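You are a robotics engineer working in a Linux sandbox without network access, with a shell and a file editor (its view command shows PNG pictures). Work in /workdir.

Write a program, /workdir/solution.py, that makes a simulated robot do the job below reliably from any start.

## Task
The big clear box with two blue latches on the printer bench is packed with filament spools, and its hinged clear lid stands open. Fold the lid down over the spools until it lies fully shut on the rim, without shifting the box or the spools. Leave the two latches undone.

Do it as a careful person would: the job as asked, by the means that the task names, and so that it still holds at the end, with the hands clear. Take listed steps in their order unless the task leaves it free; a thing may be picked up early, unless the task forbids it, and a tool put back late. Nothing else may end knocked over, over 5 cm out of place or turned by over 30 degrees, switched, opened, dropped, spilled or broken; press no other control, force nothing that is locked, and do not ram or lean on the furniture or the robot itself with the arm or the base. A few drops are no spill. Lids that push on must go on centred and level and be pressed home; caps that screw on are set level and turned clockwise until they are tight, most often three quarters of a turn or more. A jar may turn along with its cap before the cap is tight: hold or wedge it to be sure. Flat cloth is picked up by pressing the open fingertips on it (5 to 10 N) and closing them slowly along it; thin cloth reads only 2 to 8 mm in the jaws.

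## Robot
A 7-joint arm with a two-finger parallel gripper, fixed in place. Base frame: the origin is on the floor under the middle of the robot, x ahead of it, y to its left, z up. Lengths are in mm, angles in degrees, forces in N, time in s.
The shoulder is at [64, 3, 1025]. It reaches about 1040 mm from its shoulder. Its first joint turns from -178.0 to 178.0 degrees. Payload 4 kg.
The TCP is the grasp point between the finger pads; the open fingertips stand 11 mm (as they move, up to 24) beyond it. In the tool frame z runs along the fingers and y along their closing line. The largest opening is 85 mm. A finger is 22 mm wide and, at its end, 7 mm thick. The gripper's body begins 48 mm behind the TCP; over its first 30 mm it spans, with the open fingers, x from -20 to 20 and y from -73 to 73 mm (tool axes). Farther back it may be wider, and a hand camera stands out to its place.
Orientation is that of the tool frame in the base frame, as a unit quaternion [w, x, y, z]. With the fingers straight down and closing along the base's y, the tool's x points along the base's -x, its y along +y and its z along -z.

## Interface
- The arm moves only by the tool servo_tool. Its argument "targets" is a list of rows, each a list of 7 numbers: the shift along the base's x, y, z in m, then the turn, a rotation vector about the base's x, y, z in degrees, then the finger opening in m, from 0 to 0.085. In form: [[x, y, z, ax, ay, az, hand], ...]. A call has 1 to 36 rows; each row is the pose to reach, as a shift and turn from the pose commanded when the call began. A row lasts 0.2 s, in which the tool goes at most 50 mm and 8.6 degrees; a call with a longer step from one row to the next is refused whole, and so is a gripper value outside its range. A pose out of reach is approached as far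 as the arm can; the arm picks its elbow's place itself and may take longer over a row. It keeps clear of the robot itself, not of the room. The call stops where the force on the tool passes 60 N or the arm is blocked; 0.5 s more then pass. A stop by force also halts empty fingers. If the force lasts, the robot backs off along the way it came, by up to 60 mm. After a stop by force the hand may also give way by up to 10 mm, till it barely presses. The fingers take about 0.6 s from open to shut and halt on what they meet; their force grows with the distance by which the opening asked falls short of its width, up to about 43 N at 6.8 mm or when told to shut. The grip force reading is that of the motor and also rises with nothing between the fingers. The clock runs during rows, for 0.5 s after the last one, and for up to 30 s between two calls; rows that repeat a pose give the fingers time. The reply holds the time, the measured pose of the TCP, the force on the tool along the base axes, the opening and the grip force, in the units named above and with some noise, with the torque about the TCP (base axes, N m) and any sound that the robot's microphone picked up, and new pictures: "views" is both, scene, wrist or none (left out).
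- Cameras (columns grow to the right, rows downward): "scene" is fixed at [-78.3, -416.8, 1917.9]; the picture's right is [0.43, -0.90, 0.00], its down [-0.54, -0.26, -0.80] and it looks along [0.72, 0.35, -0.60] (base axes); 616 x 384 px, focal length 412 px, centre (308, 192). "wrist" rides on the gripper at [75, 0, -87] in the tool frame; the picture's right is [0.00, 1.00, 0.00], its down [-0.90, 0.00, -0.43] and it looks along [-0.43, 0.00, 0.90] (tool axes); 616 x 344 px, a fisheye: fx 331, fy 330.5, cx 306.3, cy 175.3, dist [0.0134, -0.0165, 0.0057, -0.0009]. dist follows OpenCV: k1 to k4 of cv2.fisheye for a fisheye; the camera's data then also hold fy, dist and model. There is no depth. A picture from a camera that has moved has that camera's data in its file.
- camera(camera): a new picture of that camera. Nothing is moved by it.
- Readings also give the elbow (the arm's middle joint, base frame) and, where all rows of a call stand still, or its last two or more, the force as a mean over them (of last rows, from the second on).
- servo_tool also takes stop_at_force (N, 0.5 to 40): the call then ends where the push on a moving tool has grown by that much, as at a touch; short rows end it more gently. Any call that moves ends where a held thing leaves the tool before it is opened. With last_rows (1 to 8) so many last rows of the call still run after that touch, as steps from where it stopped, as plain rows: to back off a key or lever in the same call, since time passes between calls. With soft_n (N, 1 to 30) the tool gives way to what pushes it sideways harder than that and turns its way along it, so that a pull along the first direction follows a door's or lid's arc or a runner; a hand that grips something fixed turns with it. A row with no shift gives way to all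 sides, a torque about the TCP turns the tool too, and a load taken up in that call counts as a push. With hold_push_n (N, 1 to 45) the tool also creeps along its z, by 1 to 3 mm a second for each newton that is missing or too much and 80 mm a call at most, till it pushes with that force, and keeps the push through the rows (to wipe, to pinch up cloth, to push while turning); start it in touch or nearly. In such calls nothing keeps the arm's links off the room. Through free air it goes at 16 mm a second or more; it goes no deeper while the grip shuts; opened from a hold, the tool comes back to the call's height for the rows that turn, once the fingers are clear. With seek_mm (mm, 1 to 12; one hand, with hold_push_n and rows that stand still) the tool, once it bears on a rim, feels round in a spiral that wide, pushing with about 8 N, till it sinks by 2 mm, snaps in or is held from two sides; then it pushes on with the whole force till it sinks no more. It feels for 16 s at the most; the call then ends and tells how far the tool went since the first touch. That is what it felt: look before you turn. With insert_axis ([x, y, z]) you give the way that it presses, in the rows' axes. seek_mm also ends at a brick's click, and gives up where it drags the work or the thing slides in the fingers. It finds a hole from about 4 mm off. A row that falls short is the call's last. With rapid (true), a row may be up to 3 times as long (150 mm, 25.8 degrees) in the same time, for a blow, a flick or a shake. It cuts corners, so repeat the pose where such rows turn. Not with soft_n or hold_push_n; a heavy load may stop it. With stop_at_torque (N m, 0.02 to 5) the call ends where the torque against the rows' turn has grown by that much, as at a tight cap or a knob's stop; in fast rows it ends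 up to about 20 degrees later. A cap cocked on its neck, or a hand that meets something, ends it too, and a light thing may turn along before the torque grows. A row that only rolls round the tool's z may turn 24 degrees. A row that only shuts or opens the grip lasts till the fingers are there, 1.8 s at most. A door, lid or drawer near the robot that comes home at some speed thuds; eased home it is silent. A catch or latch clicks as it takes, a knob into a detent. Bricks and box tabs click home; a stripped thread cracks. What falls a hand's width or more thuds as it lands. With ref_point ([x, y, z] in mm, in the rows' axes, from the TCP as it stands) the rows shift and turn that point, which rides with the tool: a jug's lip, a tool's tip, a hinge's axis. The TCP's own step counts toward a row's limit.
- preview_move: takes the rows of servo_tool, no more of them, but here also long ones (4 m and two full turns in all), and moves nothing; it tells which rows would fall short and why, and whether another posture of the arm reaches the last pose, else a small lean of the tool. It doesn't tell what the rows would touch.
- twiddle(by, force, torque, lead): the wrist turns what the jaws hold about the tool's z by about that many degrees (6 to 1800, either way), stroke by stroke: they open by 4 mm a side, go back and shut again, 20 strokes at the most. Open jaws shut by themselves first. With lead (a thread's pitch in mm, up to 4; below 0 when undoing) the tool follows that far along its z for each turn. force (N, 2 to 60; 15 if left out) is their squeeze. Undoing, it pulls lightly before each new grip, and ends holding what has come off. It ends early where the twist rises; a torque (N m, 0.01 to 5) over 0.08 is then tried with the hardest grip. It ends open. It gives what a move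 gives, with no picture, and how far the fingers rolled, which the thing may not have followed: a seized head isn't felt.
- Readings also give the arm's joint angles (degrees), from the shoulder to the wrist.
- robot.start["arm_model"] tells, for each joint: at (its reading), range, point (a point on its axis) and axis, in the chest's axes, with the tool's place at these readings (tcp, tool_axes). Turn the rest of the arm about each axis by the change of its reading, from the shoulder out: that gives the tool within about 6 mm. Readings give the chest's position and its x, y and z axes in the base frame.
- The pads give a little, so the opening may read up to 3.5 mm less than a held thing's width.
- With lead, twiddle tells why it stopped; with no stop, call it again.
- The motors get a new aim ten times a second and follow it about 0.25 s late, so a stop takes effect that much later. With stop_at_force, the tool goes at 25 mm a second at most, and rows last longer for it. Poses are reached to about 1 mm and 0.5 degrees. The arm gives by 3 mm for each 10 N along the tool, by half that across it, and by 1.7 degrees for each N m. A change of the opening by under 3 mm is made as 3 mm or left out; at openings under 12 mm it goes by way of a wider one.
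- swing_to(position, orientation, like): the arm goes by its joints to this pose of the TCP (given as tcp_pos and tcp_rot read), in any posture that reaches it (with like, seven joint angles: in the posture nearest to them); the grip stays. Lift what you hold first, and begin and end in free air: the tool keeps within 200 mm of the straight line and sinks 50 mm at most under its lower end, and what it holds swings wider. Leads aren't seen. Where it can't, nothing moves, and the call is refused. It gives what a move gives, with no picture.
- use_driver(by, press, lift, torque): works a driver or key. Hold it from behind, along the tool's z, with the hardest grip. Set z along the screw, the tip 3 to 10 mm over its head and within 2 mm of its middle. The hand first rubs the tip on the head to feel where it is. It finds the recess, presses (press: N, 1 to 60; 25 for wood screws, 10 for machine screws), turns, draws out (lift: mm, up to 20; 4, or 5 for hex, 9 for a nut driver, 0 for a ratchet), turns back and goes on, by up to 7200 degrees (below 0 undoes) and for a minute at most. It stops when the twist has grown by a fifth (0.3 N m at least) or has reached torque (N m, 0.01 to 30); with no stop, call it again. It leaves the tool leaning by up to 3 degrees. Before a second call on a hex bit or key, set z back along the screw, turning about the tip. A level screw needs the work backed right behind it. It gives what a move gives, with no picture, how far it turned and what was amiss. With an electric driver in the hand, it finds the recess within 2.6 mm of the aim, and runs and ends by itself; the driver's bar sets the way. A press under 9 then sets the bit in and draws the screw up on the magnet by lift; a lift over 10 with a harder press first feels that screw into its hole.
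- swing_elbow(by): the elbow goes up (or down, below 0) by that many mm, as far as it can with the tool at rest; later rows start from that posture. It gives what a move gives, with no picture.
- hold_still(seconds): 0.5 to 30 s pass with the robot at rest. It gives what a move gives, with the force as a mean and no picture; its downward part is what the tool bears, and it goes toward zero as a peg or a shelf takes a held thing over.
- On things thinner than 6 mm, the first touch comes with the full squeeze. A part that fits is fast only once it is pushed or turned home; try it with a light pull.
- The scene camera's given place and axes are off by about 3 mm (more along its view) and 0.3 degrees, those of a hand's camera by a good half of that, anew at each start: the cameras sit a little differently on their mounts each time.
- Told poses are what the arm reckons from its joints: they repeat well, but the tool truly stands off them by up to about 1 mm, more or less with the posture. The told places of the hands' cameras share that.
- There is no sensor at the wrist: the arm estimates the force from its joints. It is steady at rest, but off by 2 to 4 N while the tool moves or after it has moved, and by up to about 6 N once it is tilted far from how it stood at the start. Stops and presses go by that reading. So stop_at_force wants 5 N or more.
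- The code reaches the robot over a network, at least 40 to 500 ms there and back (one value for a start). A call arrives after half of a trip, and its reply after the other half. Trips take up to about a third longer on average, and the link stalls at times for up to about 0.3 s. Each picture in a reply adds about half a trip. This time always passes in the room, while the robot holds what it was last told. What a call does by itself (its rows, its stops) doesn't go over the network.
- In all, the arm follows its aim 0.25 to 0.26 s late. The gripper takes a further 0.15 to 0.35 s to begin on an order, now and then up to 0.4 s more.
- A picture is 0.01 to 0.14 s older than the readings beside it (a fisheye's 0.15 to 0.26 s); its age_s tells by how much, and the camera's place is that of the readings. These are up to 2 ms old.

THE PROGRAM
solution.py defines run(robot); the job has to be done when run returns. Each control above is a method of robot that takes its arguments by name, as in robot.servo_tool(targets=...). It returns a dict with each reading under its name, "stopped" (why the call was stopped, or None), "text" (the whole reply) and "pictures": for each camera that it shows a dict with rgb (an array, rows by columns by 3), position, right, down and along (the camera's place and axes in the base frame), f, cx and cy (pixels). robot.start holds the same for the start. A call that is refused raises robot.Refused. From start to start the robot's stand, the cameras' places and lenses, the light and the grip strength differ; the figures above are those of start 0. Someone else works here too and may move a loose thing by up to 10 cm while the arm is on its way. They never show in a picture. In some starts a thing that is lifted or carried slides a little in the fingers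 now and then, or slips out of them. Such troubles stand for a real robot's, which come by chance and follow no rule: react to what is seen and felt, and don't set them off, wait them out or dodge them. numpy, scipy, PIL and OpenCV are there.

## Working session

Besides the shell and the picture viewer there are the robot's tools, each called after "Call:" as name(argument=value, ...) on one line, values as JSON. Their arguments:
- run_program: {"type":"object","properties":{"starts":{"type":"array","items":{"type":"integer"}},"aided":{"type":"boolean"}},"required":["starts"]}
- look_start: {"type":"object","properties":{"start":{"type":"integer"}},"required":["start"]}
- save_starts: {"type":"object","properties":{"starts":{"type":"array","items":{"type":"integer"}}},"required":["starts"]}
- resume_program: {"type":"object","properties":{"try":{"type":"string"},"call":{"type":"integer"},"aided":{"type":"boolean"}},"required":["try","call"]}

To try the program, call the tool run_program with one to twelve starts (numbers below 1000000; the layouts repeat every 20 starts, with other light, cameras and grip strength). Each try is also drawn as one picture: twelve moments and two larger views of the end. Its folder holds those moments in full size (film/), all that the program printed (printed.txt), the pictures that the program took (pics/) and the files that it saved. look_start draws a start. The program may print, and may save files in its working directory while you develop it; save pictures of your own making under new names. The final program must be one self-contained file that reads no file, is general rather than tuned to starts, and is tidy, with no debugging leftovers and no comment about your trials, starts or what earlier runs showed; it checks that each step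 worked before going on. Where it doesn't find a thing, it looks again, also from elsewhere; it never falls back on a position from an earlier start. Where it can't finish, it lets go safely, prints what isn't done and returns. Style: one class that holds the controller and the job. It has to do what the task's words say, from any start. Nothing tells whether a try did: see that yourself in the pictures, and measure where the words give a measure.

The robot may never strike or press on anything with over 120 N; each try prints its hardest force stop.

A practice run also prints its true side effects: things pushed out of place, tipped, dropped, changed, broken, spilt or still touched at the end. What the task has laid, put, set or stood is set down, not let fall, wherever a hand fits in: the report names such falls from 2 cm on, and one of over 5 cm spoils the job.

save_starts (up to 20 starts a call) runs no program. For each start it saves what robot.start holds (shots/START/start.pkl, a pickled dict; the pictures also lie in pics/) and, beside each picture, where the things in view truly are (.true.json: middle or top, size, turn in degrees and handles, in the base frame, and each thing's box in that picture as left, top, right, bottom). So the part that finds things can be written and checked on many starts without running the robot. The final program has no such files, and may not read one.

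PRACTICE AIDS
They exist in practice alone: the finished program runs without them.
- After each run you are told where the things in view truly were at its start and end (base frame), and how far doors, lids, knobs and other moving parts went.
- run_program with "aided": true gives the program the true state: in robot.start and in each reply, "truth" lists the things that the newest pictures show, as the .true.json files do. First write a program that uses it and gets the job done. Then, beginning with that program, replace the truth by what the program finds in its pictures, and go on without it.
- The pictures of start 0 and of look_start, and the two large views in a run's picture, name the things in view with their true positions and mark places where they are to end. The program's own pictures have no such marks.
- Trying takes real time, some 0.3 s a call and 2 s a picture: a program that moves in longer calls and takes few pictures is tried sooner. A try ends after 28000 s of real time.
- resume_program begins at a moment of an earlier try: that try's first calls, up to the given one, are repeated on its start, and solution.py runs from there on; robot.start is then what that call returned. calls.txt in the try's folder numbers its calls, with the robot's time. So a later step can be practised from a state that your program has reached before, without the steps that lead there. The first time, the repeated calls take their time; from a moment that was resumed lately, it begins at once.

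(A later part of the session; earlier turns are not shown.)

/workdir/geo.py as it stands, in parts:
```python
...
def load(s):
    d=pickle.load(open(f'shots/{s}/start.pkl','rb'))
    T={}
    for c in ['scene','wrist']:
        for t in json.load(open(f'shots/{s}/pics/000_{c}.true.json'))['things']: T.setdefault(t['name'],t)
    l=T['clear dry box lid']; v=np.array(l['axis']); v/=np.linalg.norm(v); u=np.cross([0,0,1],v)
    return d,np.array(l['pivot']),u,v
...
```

Call:
run_program(starts=[3,4,5])

```text
start 3: the program ran to its end; ended at 128 s after 42 calls; force stops 0; side effects: none; picture: runs/019_start3/film.png
truly, at the start (base frame, mm): clear dry box lid middle [728.0, -235.0, 1279.0], turned to 60.0 degrees (shut 0.0, open 88.0); clear dry box left latch middle [430.0, -45.0, 1087.0], turned to 100.0 degrees (shut 0.0, open 100.0); filament spool middle [660.0, -25.0, 968.0], turned -136.0 degrees; filament spool middle [660.0, -100.0, 968.0], turned -136.0 degrees; clear dry box middle [640.0, -235.0, 990.0], turned -90.0 degrees; filament spool middle [660.0, -215.0, 968.0], turned -136.0 degrees; clear dry box right latch middle [430.0, -425.0, 1087.0], turned to 100.0 degrees (shut 0.0, open 100.0)
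truly, at the end (base frame, mm): clear dry box lid middle [639.0, -235.0, 1124.0], turned to -0.0 degrees (shut 0.0, open 88.0); clear dry box left latch middle [430.0, -45.0, 1087.0], turned to 100.0 degrees (shut 0.0, open 100.0); clear dry box right latch middle [430.0, -425.0, 1087.0], turned to 100.0 degrees (shut 0.0, open 100.0); clear dry box middle [640.0, -235.0, 990.0], turned -90.0 degrees; filament spool middle [660.0, -215.0, 968.0], turned -126.0 degrees; filament spool middle [660.0, -325.0, 968.0], turned -126.0 degrees; filament spool middle [660.0, -100.0, 968.0], turned -126.0 degrees
truly, parts that move: clear dry box lid turns from 0 (shut) to 88 (open) degrees: 60 at the start, -0 to 60.1 on the way, -0 at the end; clear dry box left latch turns from 0 (shut) to 100 (open) degrees: 100 at the start, 100 to 100 on the way, 100 at the end; clear dry box right latch turns from 0 (shut) to 100 (open) degrees: 100 at the start, 100 to 100 on the way, 100 at the end
attempt 1
box ([819.1, -226.7, 1134.0, -179.6], [0.93, 0.9, 0.85, 0.5])
box ([819.9, -231.8, 1126.7, -179.7], [0.94, 0.97, 0.92])
handle [ 0.7  54.77]
Step shut_lid failed: the handle is not in sight, so the box may have been moved
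attempt 2
box ([820.0, -228.6, 1130.8, -179.5], [0.95, 0.9, 0.9, 0.48])
box ([820.5, -233.2, 1127.0, -179.7], [0.92, 0.97, 0.9])
handle [ 0.4  56.85]
Step shut_lid failed: the handle is not in sight, so the box may have been moved
attempt 3
box ([821.6, -227.3, 1128.8, -179.4], [0.96, 0.89, 0.89, 0.48])
box ([820.1, -232.7, 1125.9, -179.8], [0.92, 0.97, 0.91])
handle [ 0.99 59.7 ]
handle [ 0.92 -0.38]
Done: the lid lies shut and the hand is clear.
press_home heard: click

start 4: the program ran to its end; ended at 109 s after 42 calls; force stops 0; side effects: none; picture: runs/019_start4/film.png
truly, at the start (base frame, mm): clear dry box lid middle [667.0, -9.0, 1279.0], turned to 60.0 degrees (shut 0.0, open 88.0); clear dry box right latch middle [322.0, 67.0, 1087.0], turned to 100.0 degrees (shut 0.0, open 100.0); clear dry box middle [605.0, 53.0, 990.0], turned -135.0 degrees; filament spool middle [555.0, -25.0, 968.0], turned 179.0 degrees; filament spool middle [633.0, 53.0, 968.0], turned 179.0 degrees; clear dry box left latch middle [590.0, 336.0, 1087.0], turned to 100.0 degrees (shut 0.0, open 100.0); filament spool middle [477.0, -103.0, 968.0], turned 179.0 degrees; filament spool middle [714.0, 134.0, 968.0], turned 179.0 degrees; filament spool middle [767.0, 187.0, 968.0], turned 179.0 degrees; tied cable coil middle [813.0, -162.0, 1208.0], turned -135.0 degrees
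truly, at the end (base frame, mm): clear dry box lid middle [604.0, 54.0, 1124.0], turned to -0.0 degrees (shut 0.0, open 88.0); clear dry box right latch middle [322.0, 67.0, 1087.0], turned to 100.0 degrees (shut 0.0, open 100.0); clear dry box left latch middle [590.0, 336.0, 1087.0], turned to 100.0 degrees (shut 0.0, open 100.0); clear dry box middle [605.0, 53.0, 990.0], turned -135.0 degrees; filament spool middle [633.0, 53.0, 968.0], turned -171.0 degrees; filament spool middle [555.0, -25.0, 968.0], turned -171.0 degrees
truly, parts that move: clear dry box lid turns from 0 (shut) to 88 (open) degrees: 60 at the start, -0 to 60.3 on the way, -0 at the end; clear dry box right latch turns from 0 (shut) to 100 (open) degrees: 100 at the start, 100 to 100 on the way, 100 at the end; clear dry box left latch turns from 0 (shut) to 100 (open) degrees: 100 at the start, 100 to 100 on the way, 100 at the end
attempt 1
box ([730.8, -73.1, 1120.0, 135.0], [0.94, 0.88, 0.88])
box ([726.5, -76.7, 1125.6, 134.7], [0.89, 0.95, 0.89])
handle [ 0.56 56.08]
Step shut_lid failed: the handle is not in sight, so the box may have been moved
attempt 2
box ([730.3, -74.0, 1119.8, 134.9], [0.93, 0.89, 0.88])
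box ([724.8, -78.2, 1123.9, 134.7], [0.9, 0.94, 0.87])
handle [ 0.43 63.45]
Step shut_lid failed: the handle is not in sight, so the box may have been moved
attempt 3
box ([731.0, -73.3, 1120.1, 134.9], [0.95, 0.87, 0.88])
box ([726.6, -76.3, 1123.9, 134.7], [0.91, 0.94, 0.91])
handle [ 0.97 60.23]
handle [0.95 0.23]
Done: the lid lies shut and the hand is clear.
press_home heard: click

start 5: the program ran to its end; ended at 130 s after 42 calls; force stops 0; side effects: none; picture: runs/019_start5/film.png
truly, at the start (base frame, mm): clear dry box lid middle [716.0, 313.0, 1279.0], turned to 60.0 degrees (shut 0.0, open 88.0); clear dry box right latch middle [640.0, -32.0, 1087.0], turned to 100.0 degrees (shut 0.0, open 100.0); clear dry box left latch middle [371.0, 237.0, 1087.0], turned to 100.0 degrees (shut 0.0, open 100.0); filament spool middle [732.0, 202.0, 968.0], turned -91.0 degrees; clear dry box middle [654.0, 251.0, 990.0], turned -45.0 degrees; filament spool middle [810.0, 124.0, 968.0], turned -91.0 degrees; filament spool middle [654.0, 279.0, 968.0], turned -91.0 degrees
truly, at the end (base frame, mm): clear dry box lid middle [654.0, 251.0, 1124.0], turned to -0.0 degrees (shut 0.0, open 88.0); clear dry box left latch middle [371.0, 237.0, 1087.0], turned to 100.0 degrees (shut 0.0, open 100.0); clear dry box right latch middle [640.0, -32.0, 1087.0], turned to 100.0 degrees (shut 0.0, open 100.0); clear dry box middle [654.0, 251.0, 990.0], turned -45.0 degrees; filament spool middle [654.0, 279.0, 968.0], turned -81.0 degrees; filament spool middle [732.0, 202.0, 968.0], turned -81.0 degrees; filament spool middle [573.0, 361.0, 968.0], turned -81.0 degrees
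truly, parts that move: clear dry box lid turns from 0 (shut) to 88 (open) degrees: 60 at the start, -0 to 60 on the way, -0 at the end; clear dry box right latch turns from 0 (shut) to 100 (open) degrees: 100 at the start, 100 to 100 on the way, 100 at the end; clear dry box left latch turns from 0 (shut) to 100 (open) degrees: 100 at the start, 100 to 100 on the way, 100 at the end
attempt 1
box ([768.7, 374.9, 1125.8, -134.2], [0.86, 0.91, 0.85])
box ([776.5, 377.8, 1123.2, -134.7], [0.93, 0.97, 0.91])
handle [ 0.68 54.85]
Step shut_lid failed: the handle is not in sight, so the box may have been moved
attempt 2
box ([768.4, 375.3, 1125.5, -134.2], [0.83, 0.91, 0.84])
box ([776.7, 378.0, 1122.9, -134.7], [0.93, 0.97, 0.91])
handle [ 0.42 56.92]
Step shut_lid failed: the handle is not in sight, so the box may have been moved
attempt 3
box ([769.1, 374.8, 1126.2, -134.3], [0.86, 0.91, 0.86])
box ([775.9, 377.7, 1122.4, -134.7], [0.96, 0.97, 0.89])
handle [ 0.98 60.  ]
handle [0.92 0.45]
Done: the lid lies shut and the hand is clear.
press_home heard: click
```

```bash
cd /workdir && cp main.py solution.py && cp main.py main_v4.py && awk 'length>100{print FILENAME": "FNR}' solution.py; python3 -m pyflakes solution.py 2>&1 | head; python3 -c "import solution" && grep -n -E "truth|open\(|pickle|imwrite" solution.py; sed -n 110,130p solution.py; md5sum solution.py
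```

```text
python3.13: No module named pyflakes
        self.travel(self.line(self.position + 110.0 * UP, tip * self.rotation), JAWS_WIDE)

    def find_box(self):
        """Look round for the pair of latches, then measure each in a view of its own."""
        pictures = []
        for pan, pitch in SEARCH_SWEEP:
            pictures += [self.look_out(self.ahead + pan, pitch), self.picture("scene")]
            rough = self.fit_box(pictures, least_overlap=0.6)
            if rough is None:
                continue
            close_ups = [self.look_at(self.latch_corners(rough, side).mean(axis=0))
                         for side in (1, -1)]
            box = self.fit_box(close_ups, least_overlap=0.8)
            if box is not None:
                if self.box is not None:
                    self.box_stayed = np.linalg.norm(box[:3] - self.box[:3]) < 15.0
                self.box = box
                return
            pictures = close_ups
        raise RuntimeError("the two blue latches were not found")

6917001f872f0142d3cc566be8b8fd39  solution.py
```

Call:
run_program(starts=[2000,2021,2042,2063,2084,2105,2126,2147,2168,2189,2210,2231])

```text
start 2000: the program ran to its end; ended at 76 s after 22 calls; force stops 0; side effects: none; picture: runs/020_start2000/film.png
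truly, at the start (base frame, mm): clear dry box lid middle [728.0, -235.0, 1279.0], turned to 60.0 degrees (shut 0.0, open 88.0); clear dry box left latch middle [430.0, -45.0, 1087.0], turned to 100.0 degrees (shut 0.0, open 100.0); filament spool middle [660.0, -25.0, 968.0], turned -136.0 degrees; filament spool middle [660.0, -100.0, 968.0], turned -136.0 degrees; clear dry box middle [640.0, -235.0, 990.0], turned -90.0 degrees; filament spool middle [660.0, -215.0, 968.0], turned -136.0 degrees; clear dry box right latch middle [430.0, -425.0, 1087.0], turned to 100.0 degrees (shut 0.0, open 100.0)
truly, at the end (base frame, mm): clear dry box lid middle [639.0, -235.0, 1124.0], turned to -0.0 degrees (shut 0.0, open 88.0); clear dry box left latch middle [430.0, -45.0, 1087.0], turned to 100.0 degrees (shut 0.0, open 100.0); clear dry box right latch middle [430.0, -425.0, 1087.0], turned to 100.0 degrees (shut 0.0, open 100.0); clear dry box middle [640.0, -235.0, 990.0], turned -90.0 degrees; filament spool middle [660.0, -215.0, 968.0], turned -126.0 degrees; filament spool middle [660.0, -325.0, 968.0], turned -126.0 degrees; filament spool middle [660.0, -100.0, 968.0], turned -126.0 degrees
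truly, parts that move: clear dry box lid turns from 0 (shut) to 88 (open) degrees: 60 at the start, -0 to 60.2 on the way, -0 at the end; clear dry box left latch turns from 0 (shut) to 100 (open) degrees: 100 at the start, 100 to 100 on the way, 100 at the end; clear dry box right latch turns from 0 (shut) to 100 (open) degrees: 100 at the start, 100 to 100 on the way, 100 at the end
Done: the lid lies shut and the hand is clear.

start 2021: the program ran to its end; ended at 74 s after 22 calls; force stops 0; side effects: none; picture: runs/020_start2021/film.png
truly, at the start (base frame, mm): clear dry box lid middle [667.0, -9.0, 1279.0], turned to 60.0 degrees (shut 0.0, open 88.0); clear dry box right latch middle [322.0, 67.0, 1087.0], turned to 100.0 degrees (shut 0.0, open 100.0); clear dry box middle [605.0, 53.0, 990.0], turned -135.0 degrees; filament spool middle [555.0, -25.0, 968.0], turned 179.0 degrees; filament spool middle [633.0, 53.0, 968.0], turned 179.0 degrees; clear dry box left latch middle [590.0, 336.0, 1087.0], turned to 100.0 degrees (shut 0.0, open 100.0); filament spool middle [477.0, -103.0, 968.0], turned 179.0 degrees; filament spool middle [714.0, 134.0, 968.0], turned 179.0 degrees; filament spool middle [767.0, 187.0, 968.0], turned 179.0 degrees; tied cable coil middle [813.0, -162.0, 1208.0], turned -135.0 degrees
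truly, at the end (base frame, mm): clear dry box lid middle [604.0, 54.0, 1124.0], turned to -0.0 degrees (shut 0.0, open 88.0); clear dry box right latch middle [322.0, 67.0, 1087.0], turned to 100.0 degrees (shut 0.0, open 100.0); clear dry box left latch middle [590.0, 336.0, 1087.0], turned to 100.0 degrees (shut 0.0, open 100.0); clear dry box middle [605.0, 53.0, 990.0], turned -135.0 degrees; filament spool middle [633.0, 53.0, 968.0], turned -171.0 degrees; filament spool middle [555.0, -25.0, 968.0], turned -171.0 degrees
truly, parts that move: clear dry box lid turns from 0 (shut) to 88 (open) degrees: 60 at the start, -0 to 60.5 on the way, -0 at the end; clear dry box right latch turns from 0 (shut) to 100 (open) degrees: 100 at the start, 100 to 100 on the way, 100 at the end; clear dry box left latch turns from 0 (shut) to 100 (open) degrees: 100 at the start, 100 to 100 on the way, 100 at the end
Done: the lid lies shut and the hand is clear.

start 2042: the program ran to its end; ended at 83 s after 25 calls; force stops 0; side effects: none; picture: runs/020_start2042/film.png
truly, at the start (base frame, mm): clear dry box lid middle [716.0, 313.0, 1279.0], turned to 60.0 degrees (shut 0.0, open 88.0); clear dry box right latch middle [640.0, -32.0, 1087.0], turned to 100.0 degrees (shut 0.0, open 100.0); clear dry box left latch middle [371.0, 237.0, 1087.0], turned to 100.0 degrees (shut 0.0, open 100.0); filament spool middle [732.0, 202.0, 968.0], turned -91.0 degrees; clear dry box middle [654.0, 251.0, 990.0], turned -45.0 degrees; filament spool middle [810.0, 124.0, 968.0], turned -91.0 degrees; filament spool middle [654.0, 279.0, 968.0], turned -91.0 degrees
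truly, at the end (base frame, mm): clear dry box lid middle [654.0, 251.0, 1124.0], turned to -0.0 degrees (shut 0.0, open 88.0); clear dry box left latch middle [371.0, 237.0, 1087.0], turned to 100.0 degrees (shut 0.0, open 100.0); clear dry box right latch middle [640.0, -32.0, 1087.0], turned to 100.0 degrees (shut 0.0, open 100.0); clear dry box middle [654.0, 251.0, 990.0], turned -45.0 degrees; filament spool middle [654.0, 279.0, 968.0], turned -81.0 degrees; filament spool middle [732.0, 202.0, 968.0], turned -81.0 degrees; filament spool middle [573.0, 361.0, 968.0], turned -81.0 degrees
truly, parts that move: clear dry box lid turns from 0 (shut) to 88 (open) degrees: 60 at the start, -0 to 60 on the way, -0 at the end; clear dry box right latch turns from 0 (shut) to 100 (open) degrees: 100 at the start, 100 to 100 on the way, 100 at the end; clear dry box left latch turns from 0 (shut) to 100 (open) degrees: 100 at the start, 100 to 100 on the way, 100 at the end
Done: the lid lies shut and the hand is clear.

start 2063: the program ran to its end; ended at 15 s after 17 calls; force stops 0; side effects: none; picture: runs/020_start2063/film.png
truly, at the start (base frame, mm): clear dry box lid middle [728.0, -235.0, 1279.0], turned to 60.0 degrees (shut 0.0, open 88.0); clear dry box left latch middle [430.0, -45.0, 1087.0], turned to 100.0 degrees (shut 0.0, open 100.0); filament spool middle [660.0, -25.0, 968.0], turned -136.0 degrees; filament spool middle [660.0, -100.0, 968.0], turned -136.0 degrees; clear dry box middle [640.0, -235.0, 990.0], turned -90.0 degrees; filament spool middle [660.0, -215.0, 968.0], turned -136.0 degrees; clear dry box right latch middle [430.0, -425.0, 1087.0], turned to 100.0 degrees (shut 0.0, open 100.0)
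truly, at the end (base frame, mm): clear dry box lid middle [728.0, -235.0, 1279.0], turned to 60.0 degrees (shut 0.0, open 88.0); clear dry box left latch middle [430.0, -45.0, 1087.0], turned to 100.0 degrees (shut 0.0, open 100.0)
truly, parts that move: clear dry box lid turns from 0 (shut) to 88 (open) degrees: 60 at the start, 60 to 60 on the way, 60 at the end; clear dry box left latch turns from 0 (shut) to 100 (open) degrees: 100 at the start, 100 to 100 on the way, 100 at the end; clear dry box right latch turns from 0 (shut) to 100 (open) degrees: 100 at the start, 100 to 100 on the way, 100 at the end
Step shut_lid failed: it found no way there; nothing moved
Step shut_lid failed: it found no way there; nothing moved
Step shut_lid failed: it found no way there; nothing moved
Step shut_lid failed: it found no way there; nothing moved
Not done: the lid could not be shut and confirmed.

start 2084: the program ran to its end; ended at 69 s after 22 calls; force stops 0; side effects: none; picture: runs/020_start2084/film.png
truly, at the start (base frame, mm): clear dry box lid middle [667.0, -9.0, 1279.0], turned to 60.0 degrees (shut 0.0, open 88.0); clear dry box right latch middle [322.0, 67.0, 1087.0], turned to 100.0 degrees (shut 0.0, open 100.0); clear dry box middle [605.0, 53.0, 990.0], turned -135.0 degrees; filament spool middle [555.0, -25.0, 968.0], turned 179.0 degrees; filament spool middle [633.0, 53.0, 968.0], turned 179.0 degrees; clear dry box left latch middle [590.0, 336.0, 1087.0], turned to 100.0 degrees (shut 0.0, open 100.0); filament spool middle [477.0, -103.0, 968.0], turned 179.0 degrees; filament spool middle [714.0, 134.0, 968.0], turned 179.0 degrees; filament spool middle [767.0, 187.0, 968.0], turned 179.0 degrees; tied cable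 coil middle [813.0, -162.0, 1208.0], turned -135.0 degrees
truly, at the end (base frame, mm): clear dry box lid middle [604.0, 53.0, 1124.0], turned to -0.0 degrees (shut 0.0, open 88.0); clear dry box right latch middle [322.0, 67.0, 1087.0], turned to 100.0 degrees (shut 0.0, open 100.0); clear dry box left latch middle [590.0, 336.0, 1087.0], turned to 100.0 degrees (shut 0.0, open 100.0); clear dry box middle [605.0, 53.0, 990.0], turned -135.0 degrees; filament spool middle [633.0, 53.0, 968.0], turned -171.0 degrees; filament spool middle [555.0, -25.0, 968.0], turned -171.0 degrees
truly, parts that move: clear dry box lid turns from 0 (shut) to 88 (open) degrees: 60 at the start, -0 to 60 on the way, -0 at the end; clear dry box right latch turns from 0 (shut) to 100 (open) degrees: 100 at the start, 100 to 100 on the way, 100 at the end; clear dry box left latch turns from 0 (shut) to 100 (open) degrees: 100 at the start, 100 to 100 on the way, 100 at the end
Done: the lid lies shut and the hand is clear.

start 2105: the program ran to its end; ended at 78 s after 22 calls; force stops 0; side effects: none; picture: runs/020_start2105/film.png
truly, at the start (base frame, mm): clear dry box lid middle [716.0, 313.0, 1279.0], turned to 60.0 degrees (shut 0.0, open 88.0); clear dry box right latch middle [640.0, -32.0, 1087.0], turned to 100.0 degrees (shut 0.0, open 100.0); clear dry box left latch middle [371.0, 237.0, 1087.0], turned to 100.0 degrees (shut 0.0, open 100.0); filament spool middle [732.0, 202.0, 968.0], turned -91.0 degrees; clear dry box middle [654.0, 251.0, 990.0], turned -45.0 degrees; filament spool middle [810.0, 124.0, 968.0], turned -91.0 degrees; filament spool middle [654.0, 279.0, 968.0], turned -91.0 degrees
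truly, at the end (base frame, mm): clear dry box lid middle [654.0, 251.0, 1124.0], turned to -0.0 degrees (shut 0.0, open 88.0); clear dry box left latch middle [371.0, 237.0, 1087.0], turned to 100.0 degrees (shut 0.0, open 100.0); clear dry box right latch middle [640.0, -32.0, 1087.0], turned to 100.0 degrees (shut 0.0, open 100.0); clear dry box middle [654.0, 251.0, 990.0], turned -45.0 degrees; filament spool middle [654.0, 279.0, 968.0], turned -81.0 degrees; filament spool middle [732.0, 202.0, 968.0], turned -81.0 degrees; filament spool middle [573.0, 361.0, 968.0], turned -81.0 degrees
truly, parts that move: clear dry box lid turns from 0 (shut) to 88 (open) degrees: 60 at the start, -0 to 60 on the way, -0 at the end; clear dry box right latch turns from 0 (shut) to 100 (open) degrees: 100 at the start, 100 to 100 on the way, 100 at the end; clear dry box left latch turns from 0 (shut) to 100 (open) degrees: 100 at the start, 100 to 100 on the way, 100 at the end
Done: the lid lies shut and the hand is clear.

start 2126: the program ran to its end; ended at 75 s after 22 calls; force stops 0; side effects: none; picture: runs/020_start2126/film.png
truly, at the start (base frame, mm): clear dry box lid middle [728.0, -235.0, 1279.0], turned to 60.0 degrees (shut 0.0, open 88.0); clear dry box left latch middle [430.0, -45.0, 1087.0], turned to 100.0 degrees (shut 0.0, open 100.0); filament spool middle [660.0, -25.0, 968.0], turned -136.0 degrees; filament spool middle [660.0, -100.0, 968.0], turned -136.0 degrees; clear dry box middle [640.0, -235.0, 990.0], turned -90.0 degrees; filament spool middle [660.0, -215.0, 968.0], turned -136.0 degrees; clear dry box right latch middle [430.0, -425.0, 1087.0], turned to 100.0 degrees (shut 0.0, open 100.0)
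truly, at the end (base frame, mm): clear dry box lid middle [639.0, -235.0, 1124.0], turned to -0.0 degrees (shut 0.0, open 88.0); clear dry box left latch middle [430.0, -45.0, 1087.0], turned to 100.0 degrees (shut 0.0, open 100.0); clear dry box right latch middle [430.0, -425.0, 1087.0], turned to 100.0 degrees (shut 0.0, open 100.0); clear dry box middle [640.0, -235.0, 990.0], turned -90.0 degrees; filament spool middle [660.0, -215.0, 968.0], turned -126.0 degrees; filament spool middle [660.0, -325.0, 968.0], turned -126.0 degrees; filament spool middle [660.0, -100.0, 968.0], turned -126.0 degrees
truly, parts that move: clear dry box lid turns from 0 (shut) to 88 (open) degrees: 60 at the start, -0 to 60 on the way, -0 at the end; clear dry box left latch turns from 0 (shut) to 100 (open) degrees: 100 at the start, 100 to 100 on the way, 100 at the end; clear dry box right latch turns from 0 (shut) to 100 (open) degrees: 100 at the start, 100 to 100 on the way, 100 at the end
Done: the lid lies shut and the hand is clear.

start 2147: the program ran to its end; ended at 68 s after 22 calls; force stops 0; side effects: none; picture: runs/020_start2147/film.png
truly, at the start (base frame, mm): clear dry box lid middle [667.0, -9.0, 1279.0], turned to 60.0 degrees (shut 0.0, open 88.0); clear dry box right latch middle [322.0, 67.0, 1087.0], turned to 100.0 degrees (shut 0.0, open 100.0); clear dry box middle [605.0, 53.0, 990.0], turned -135.0 degrees; filament spool middle [555.0, -25.0, 968.0], turned 179.0 degrees; filament spool middle [633.0, 53.0, 968.0], turned 179.0 degrees; clear dry box left latch middle [590.0, 336.0, 1087.0], turned to 100.0 degrees (shut 0.0, open 100.0); filament spool middle [477.0, -103.0, 968.0], turned 179.0 degrees; filament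 spool middle [714.0, 134.0, 968.0], turned 179.0 degrees; filament spool middle [767.0, 187.0, 968.0], turned 179.0 degrees; tied cable coil middle [813.0, -162.0, 1208.0], turned -135.0 degrees
truly, at the end (base frame, mm): clear dry box lid middle [604.0, 53.0, 1124.0], turned to -0.0 degrees (shut 0.0, open 88.0); clear dry box right latch middle [322.0, 67.0, 1087.0], turned to 100.0 degrees (shut 0.0, open 100.0); clear dry box left latch middle [590.0, 336.0, 1087.0], turned to 100.0 degrees (shut 0.0, open 100.0); clear dry box middle [605.0, 53.0, 990.0], turned -135.0 degrees; filament spool middle [633.0, 53.0, 968.0], turned -171.0 degrees; filament spool middle [555.0, -25.0, 968.0], turned -171.0 degrees
truly, parts that move: clear dry box lid turns from 0 (shut) to 88 (open) degrees: 60 at the start, -0 to 60.1 on the way, -0 at the end; clear dry box right latch turns from 0 (shut) to 100 (open) degrees: 100 at the start, 100 to 100 on the way, 100 at the end; clear dry box left latch turns from 0 (shut) to 100 (open) degrees: 100 at the start, 100 to 100 on the way, 100 at the end
Done: the lid lies shut and the hand is clear.

start 2168: the program ran to its end; ended at 75 s after 22 calls; force stops 0; side effects: none; picture: runs/020_start2168/film.png
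truly, at the start (base frame, mm): clear dry box lid middle [716.0, 313.0, 1279.0], turned to 60.0 degrees (shut 0.0, open 88.0); clear dry box right latch middle [640.0, -32.0, 1087.0], turned to 100.0 degrees (shut 0.0, open 100.0); clear dry box left latch middle [371.0, 237.0, 1087.0], turned to 100.0 degrees (shut 0.0, open 100.0); filament spool middle [732.0, 202.0, 968.0], turned -91.0 degrees; clear dry box middle [654.0, 251.0, 990.0], turned -45.0 degrees; filament spool middle [810.0, 124.0, 968.0], turned -91.0 degrees; filament spool middle [654.0, 279.0, 968.0], turned -91.0 degrees
truly, at the end (base frame, mm): clear dry box lid middle [654.0, 251.0, 1124.0], turned to -0.0 degrees (shut 0.0, open 88.0); clear dry box left latch middle [371.0, 237.0, 1087.0], turned to 100.0 degrees (shut 0.0, open 100.0); clear dry box right latch middle [640.0, -32.0, 1087.0], turned to 100.0 degrees (shut 0.0, open 100.0); clear dry box middle [654.0, 251.0, 990.0], turned -45.0 degrees; filament spool middle [654.0, 279.0, 968.0], turned -81.0 degrees; filament spool middle [732.0, 202.0, 968.0], turned -81.0 degrees; filament spool middle [573.0, 361.0, 968.0], turned -81.0 degrees
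truly, parts that move: clear dry box lid turns from 0 (shut) to 88 (open) degrees: 60 at the start, -0 to 60.1 on the way, -0 at the end; clear dry box right latch turns from 0 (shut) to 100 (open) degrees: 100 at the start, 100 to 100 on the way, 100 at the end; clear dry box left latch turns from 0 (shut) to 100 (open) degrees: 100 at the start, 100 to 100 on the way, 100 at the end
Done: the lid lies shut and the hand is clear.

start 2189: the program ran to its end; ended at 21 s after 17 calls; force stops 0; side effects: none; picture: runs/020_start2189/film.png
truly, at the start (base frame, mm): clear dry box lid middle [728.0, -235.0, 1279.0], turned to 60.0 degrees (shut 0.0, open 88.0); clear dry box left latch middle [430.0, -45.0, 1087.0], turned to 100.0 degrees (shut 0.0, open 100.0); filament spool middle [660.0, -25.0, 968.0], turned -136.0 degrees; filament spool middle [660.0, -100.0, 968.0], turned -136.0 degrees; clear dry box middle [640.0, -235.0, 990.0], turned -90.0 degrees; filament spool middle [660.0, -215.0, 968.0], turned -136.0 degrees; clear dry box right latch middle [430.0, -425.0, 1087.0], turned to 100.0 degrees (shut 0.0, open 100.0)
truly, at the end (base frame, mm): clear dry box lid middle [728.0, -235.0, 1279.0], turned to 60.0 degrees (shut 0.0, open 88.0); clear dry box left latch middle [430.0, -45.0, 1087.0], turned to 100.0 degrees (shut 0.0, open 100.0)
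truly, parts that move: clear dry box lid turns from 0 (shut) to 88 (open) degrees: 60 at the start, 60 to 60 on the way, 60 at the end; clear dry box left latch turns from 0 (shut) to 100 (open) degrees: 100 at the start, 100 to 100 on the way, 100 at the end; clear dry box right latch turns from 0 (shut) to 100 (open) degrees: 100 at the start, 100 to 100 on the way, 100 at the end
Step shut_lid failed: it found no way there; nothing moved
Step shut_lid failed: it found no way there; nothing moved
Step shut_lid failed: it found no way there; nothing moved
Step shut_lid failed: it found no way there; nothing moved
Not done: the lid could not be shut and confirmed.

start 2210: the program ran to its end; ended at 77 s after 22 calls; force stops 0; side effects: none; picture: runs/020_start2210/film.png
truly, at the start (base frame, mm): clear dry box lid middle [667.0, -9.0, 1279.0], turned to 60.0 degrees (shut 0.0, open 88.0); clear dry box right latch middle [322.0, 67.0, 1087.0], turned to 100.0 degrees (shut 0.0, open 100.0); clear dry box middle [605.0, 53.0, 990.0], turned -135.0 degrees; filament spool middle [555.0, -25.0, 968.0], turned 179.0 degrees; filament spool middle [633.0, 53.0, 968.0], turned 179.0 degrees; clear dry box left latch middle [590.0, 336.0, 1087.0], turned to 100.0 degrees (shut 0.0, open 100.0); filament spool middle [477.0, -103.0, 968.0], turned 179.0 degrees; filament spool middle [714.0, 134.0, 968.0], turned 179.0 degrees; filament spool middle [767.0, 187.0, 968.0], turned 179.0 degrees; tied cable coil middle [813.0, -162.0, 1208.0], turned -135.0 degrees
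truly, at the end (base frame, mm): clear dry box lid middle [604.0, 53.0, 1124.0], turned to -0.0 degrees (shut 0.0, open 88.0); clear dry box left latch middle [590.0, 336.0, 1087.0], turned to 100.0 degrees (shut 0.0, open 100.0); clear dry box middle [605.0, 53.0, 990.0], turned -135.0 degrees; filament spool middle [633.0, 53.0, 968.0], turned -171.0 degrees; filament spool middle [555.0, -25.0, 968.0], turned -171.0 degrees
truly, parts that move: clear dry box lid turns from 0 (shut) to 88 (open) degrees: 60 at the start, -0 to 60 on the way, -0 at the end; clear dry box right latch turns from 0 (shut) to 100 (open) degrees: 100 at the start, 100 to 100 on the way, 100 at the end; clear dry box left latch turns from 0 (shut) to 100 (open) degrees: 100 at the start, 100 to 100 on the way, 100 at the end
Done: the lid lies shut and the hand is clear.

start 2231: the program ran to its end; ended at 74 s after 22 calls; force stops 0; side effects: none; picture: runs/020_start2231/film.png
truly, at the start (base frame, mm): clear dry box lid middle [716.0, 313.0, 1279.0], turned to 60.0 degrees (shut 0.0, open 88.0); clear dry box right latch middle [640.0, -32.0, 1087.0], turned to 100.0 degrees (shut 0.0, open 100.0); clear dry box left latch middle [371.0, 237.0, 1087.0], turned to 100.0 degrees (shut 0.0, open 100.0); filament spool middle [732.0, 202.0, 968.0], turned -91.0 degrees; clear dry box middle [654.0, 251.0, 990.0], turned -45.0 degrees; filament spool middle [810.0, 124.0, 968.0], turned -91.0 degrees; filament spool middle [654.0, 279.0, 968.0], turned -91.0 degrees
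truly, at the end (base frame, mm): clear dry box lid middle [654.0, 251.0, 1124.0], turned to -0.0 degrees (shut 0.0, open 88.0); clear dry box left latch middle [371.0, 237.0, 1087.0], turned to 100.0 degrees (shut 0.0, open 100.0); clear dry box right latch middle [640.0, -32.0, 1087.0], turned to 100.0 degrees (shut 0.0, open 100.0); clear dry box middle [654.0, 251.0, 990.0], turned -45.0 degrees; filament spool middle [654.0, 279.0, 968.0], turned -81.0 degrees; filament spool middle [732.0, 202.0, 968.0], turned -81.0 degrees; filament spool middle [573.0, 361.0, 968.0], turned -81.0 degrees
truly, parts that move: clear dry box lid turns from 0 (shut) to 88 (open) degrees: 60 at the start, -0 to 60 on the way, -0 at the end; clear dry box right latch turns from 0 (shut) to 100 (open) degrees: 100 at the start, 100 to 100 on the way, 100 at the end; clear dry box left latch turns from 0 (shut) to 100 (open) degrees: 100 at the start, 100 to 100 on the way, 100 at the end
Done: the lid lies shut and the hand is clear.
```

```bash
cd /workdir && cat runs/020_start2063/calls.txt; echo; cat runs/020_start2189/calls.txt; ls runs/020_start2063/pics; python3 - <<'E'
import pickle,types,main,numpy as np,json,glob
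for d in ['runs/020_start2063','runs/020_start2189','runs/020_start2000','runs/020_start2126']:
    for f in sorted(glob.glob(d+'/pics/*wrist.json'))[:5]:
        j=json.load(open(f)); print(f,np.round(j['position']),np.round(j['along'],2))
E
cat kin.py; sed -n 1,60p plan6.py
```

```text
1 2.0 s servo_tool
2 9.8 s swing_to
3 10.0 s camera
4 10.2 s camera
5 11.3 s swing_to
6 11.4 s camera
7 11.6 s camera
8 12.7 s swing_to
9 12.8 s camera
10 13.0 s camera
11 14.1 s swing_to
12 14.2 s camera
13 14.4 s camera

1 2.1 s servo_tool
2 10.2 s swing_to
3 10.7 s camera
4 11.3 s camera
5 13.1 s swing_to
6 13.4 s camera
7 14.1 s camera
8 15.9 s swing_to
9 16.3 s camera
10 16.9 s camera
11 18.8 s swing_to
12 19.1 s camera
13 19.7 s camera
000_scene.json
000_scene.png
000_wrist.json
000_wrist.png
004_wrist.json
004_wrist.png
005_scene.json
005_scene.png
008_wrist.json
008_wrist.png
009_scene.json
009_scene.png
012_wrist.json
012_wrist.png
013_scene.json
013_scene.png
016_wrist.json
016_wrist.png
017_scene.json
017_scene.png
runs/020_start2063/pics/000_wrist.json [ 298.   18. 1216.] [ 0.43  0.   -0.9 ]
runs/020_start2063/pics/004_wrist.json [ 394.   19. 1509.] [ 0.28  0.01 -0.96]
runs/020_start2063/pics/008_wrist.json [ 394.   19. 1509.] [ 0.28  0.01 -0.96]
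runs/020_start2063/pics/012_wrist.json [ 394.   19. 1509.] [ 0.28  0.01 -0.96]
runs/020_start2063/pics/016_wrist.json [ 394.   19. 1509.] [ 0.28  0.01 -0.96]
runs/020_start2189/pics/000_wrist.json [ 298.   18. 1216.] [ 0.43 -0.   -0.9 ]
runs/020_start2189/pics/004_wrist.json [ 393.   18. 1508.] [ 0.29  0.01 -0.96]
runs/020_start2189/pics/008_wrist.json [ 393.   18. 1508.] [ 0.29  0.01 -0.96]
runs/020_start2189/pics/012_wrist.json [ 393.   18. 1508.] [ 0.29  0.01 -0.96]
runs/020_start2189/pics/016_wrist.json [ 393.   18. 1508.] [ 0.29  0.01 -0.96]
runs/020_start2000/pics/000_wrist.json [ 297.   18. 1216.] [ 0.43 -0.   -0.9 ]
runs/020_start2000/pics/004_wrist.json [ 393.   19. 1509.] [ 0.28  0.01 -0.96]
runs/020_start2000/pics/007_wrist.json [ 300. -188. 1560.] [ 0.24 -0.44 -0.87]
runs/020_start2000/pics/010_wrist.json [ 374.  -30. 1485.] [ 0.16 -0.03 -0.99]
runs/020_start2000/pics/013_wrist.json [ 527. -205. 1602.] [ 0.68 -0.18 -0.72]
runs/020_start2126/pics/000_wrist.json [ 298.   19. 1216.] [ 0.43  0.   -0.9 ]
runs/020_start2126/pics/004_wrist.json [ 394.   19. 1508.] [ 0.28  0.01 -0.96]
runs/020_start2126/pics/007_wrist.json [ 300. -188. 1560.] [ 0.24 -0.44 -0.86]
runs/020_start2126/pics/010_wrist.json [ 374.  -31. 1484.] [ 0.16 -0.03 -0.99]
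runs/020_start2126/pics/013_wrist.json [ 525. -206. 1599.] [ 0.68 -0.17 -0.72]
import numpy as np
from scipy.spatial.transform import Rotation as Rot
from geo import load
from aided1 import aim,UP
def fk(m,q):
    R=np.eye(3);t=np.array([0,0,1024.7]);A=[];Pn=[]
    for i in range(7):
        a=np.array(m['axis'][i]);p=np.array(m['point'][i]);A.append(R@a);Pn.append(R@p+t)
        r=Rot.from_rotvec(a*np.radians(q[i]-m['at'][i])).as_matrix();t=t+R@(p-r@p);R=R@r
    return R@m['tcp']+t,Rot.from_matrix(R@np.array(m['tool_axes']).T),np.array(A),np.array(Pn)
def ik(m,q,p,R):
    for _ in range(6):
        x,Rx,A,Pn=fk(m,q);J=np.vstack([np.cross(A,x-Pn).T/1000,A.T]);e=np.r_[(p-x)/1000,(R*Rx.inv()).as_rotvec()]
        q=q+np.degrees(J.T@np.linalg.solve(J@J.T+1e-5*np.eye(6),e))
    return q
if __name__=='__main__':
  for s in range(3):
    d,P,u,v=load(s);m=d['arm_model'];q=np.array(m['at']);p,R,_,_=fk(m,q);sh=np.array([60,0,1025.])
    def path(ps,tag):
        global q,p,R
        Q=[];E=[]
        for p,R in ps:q=ik(m,q,p,R);Q.append(q);E.append((fk(m,q)[3][3]-P)@u)
        w=fk(m,q)[3][5];print(s,tag,q.round(),'minJ4 %.0f maxJ6 %.0f elbow u %.0f wrist horiz %.0f reach %.0f'%(np.min(Q,0)[3],np.max(Q,0)[5],min(E),np.hypot(*(w-sh)[:2]),np.linalg.norm(w-sh)))
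    def go(p1,R1,tag):
        w=(R1*R.inv()).as_rotvec();path([(p+(p1-p)*t,Rot.from_rotvec(w*t)*R) for t in np.linspace(0,1,20)],tag)
    head=np.degrees(np.arctan2(-u[1],-u[0]));dd=(p-sh)*[1,1,0];dd/=np.linalg.norm(dd);b=np.degrees(np.arctan2(dd[1],dd[0]))
    sign=-np.sign(q[6])
    def at(a, r=380): return P+r*(u*np.cos(np.radians(a))+UP*np.sin(np.radians(a)))
    t=at(30)-sh;off=np.degrees(np.arctan2(t[1],t[0]))-head;print('off',off)
    go(p+UP*110,aim(0,72,180),'lift')
    go(sh+dd*350+UP*350,aim(b,48,sign*90),'half');go(p,aim(b,48),'survey')
    yaw=np.clip(.5*off,-35,35)
    def cam(eye,R):return eye-R.apply([75,0,-87]),R
    def look(T,dist,dep,pitch):return cam(T-aim(head+yaw,dep).apply([0,0,dist]),aim(head+yaw,pitch))
    go(*look(P+u*385-UP*35,400,60,38),'inspect');print('   tcp r',np.hypot((p-P)@u,(p-P)[2]),(p-P)@u,(p-P)@v)
    go(*look(at(60),175,54,20),'top');print('   tcp r',np.hypot((p-P)@u,(p-P)[2]),(p-P)@u,(p-P)@v)
    G=aim(head,24)*Rot.from_euler('XZ',[yaw/2,sign*90],degrees=True);z=G.apply([0,0,1])
    go(at(60)-z*85-UP*20,G,'pre');go(at(60)-z*13,G,'in');path([(at(a)-13*z,G) for a in range(60,-1,-2)],'arc');go(p-z*70,G,'out')
    go(*look(P+u*385-UP*35,400,60,38),'end')
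from plan4 import *
import plan4
def seeded(m,like,p,R):
    q=np.array(like,float)
    for _ in range(3):q=ik(m,q,p,R)
    return q
for s in range(3):
    S=Sim(s);L=S.L;like=np.array([L.ahead+25,-17,10,68,0,88,0])
    for c in [(L.ahead,48)]+S.closeups():print(s,np.round(c),seeded(S.m,like,*S.look(*c)).round(),nearest(S.m,like,*S.look(*c)).round())
plan4.nearest=seeded
for s in range(3):
    S=Sim(s);L=S.L;S.lift();like=[L.ahead+25,-17,10,68,0,88,0]
    S.sw(*S.look(L.ahead,48),like,'look0')
    for c in sorted(S.closeups()):S.sw(*S.look(*c),like,'close')
    S.servo(L.line(*S.eye()),'eye');Q=S.Q;S.servo(L.line(*L.hand_pose(57,85)),'entry');S.rest();print(s);S.show()
    print([[int(min(S.lidgap(q,r*(np.cos(a)*S.u+np.sin(a)*S.v)) for q in Q)) for a in np.radians([-90,-45,0,45,90])] for r in (50,100)])
```

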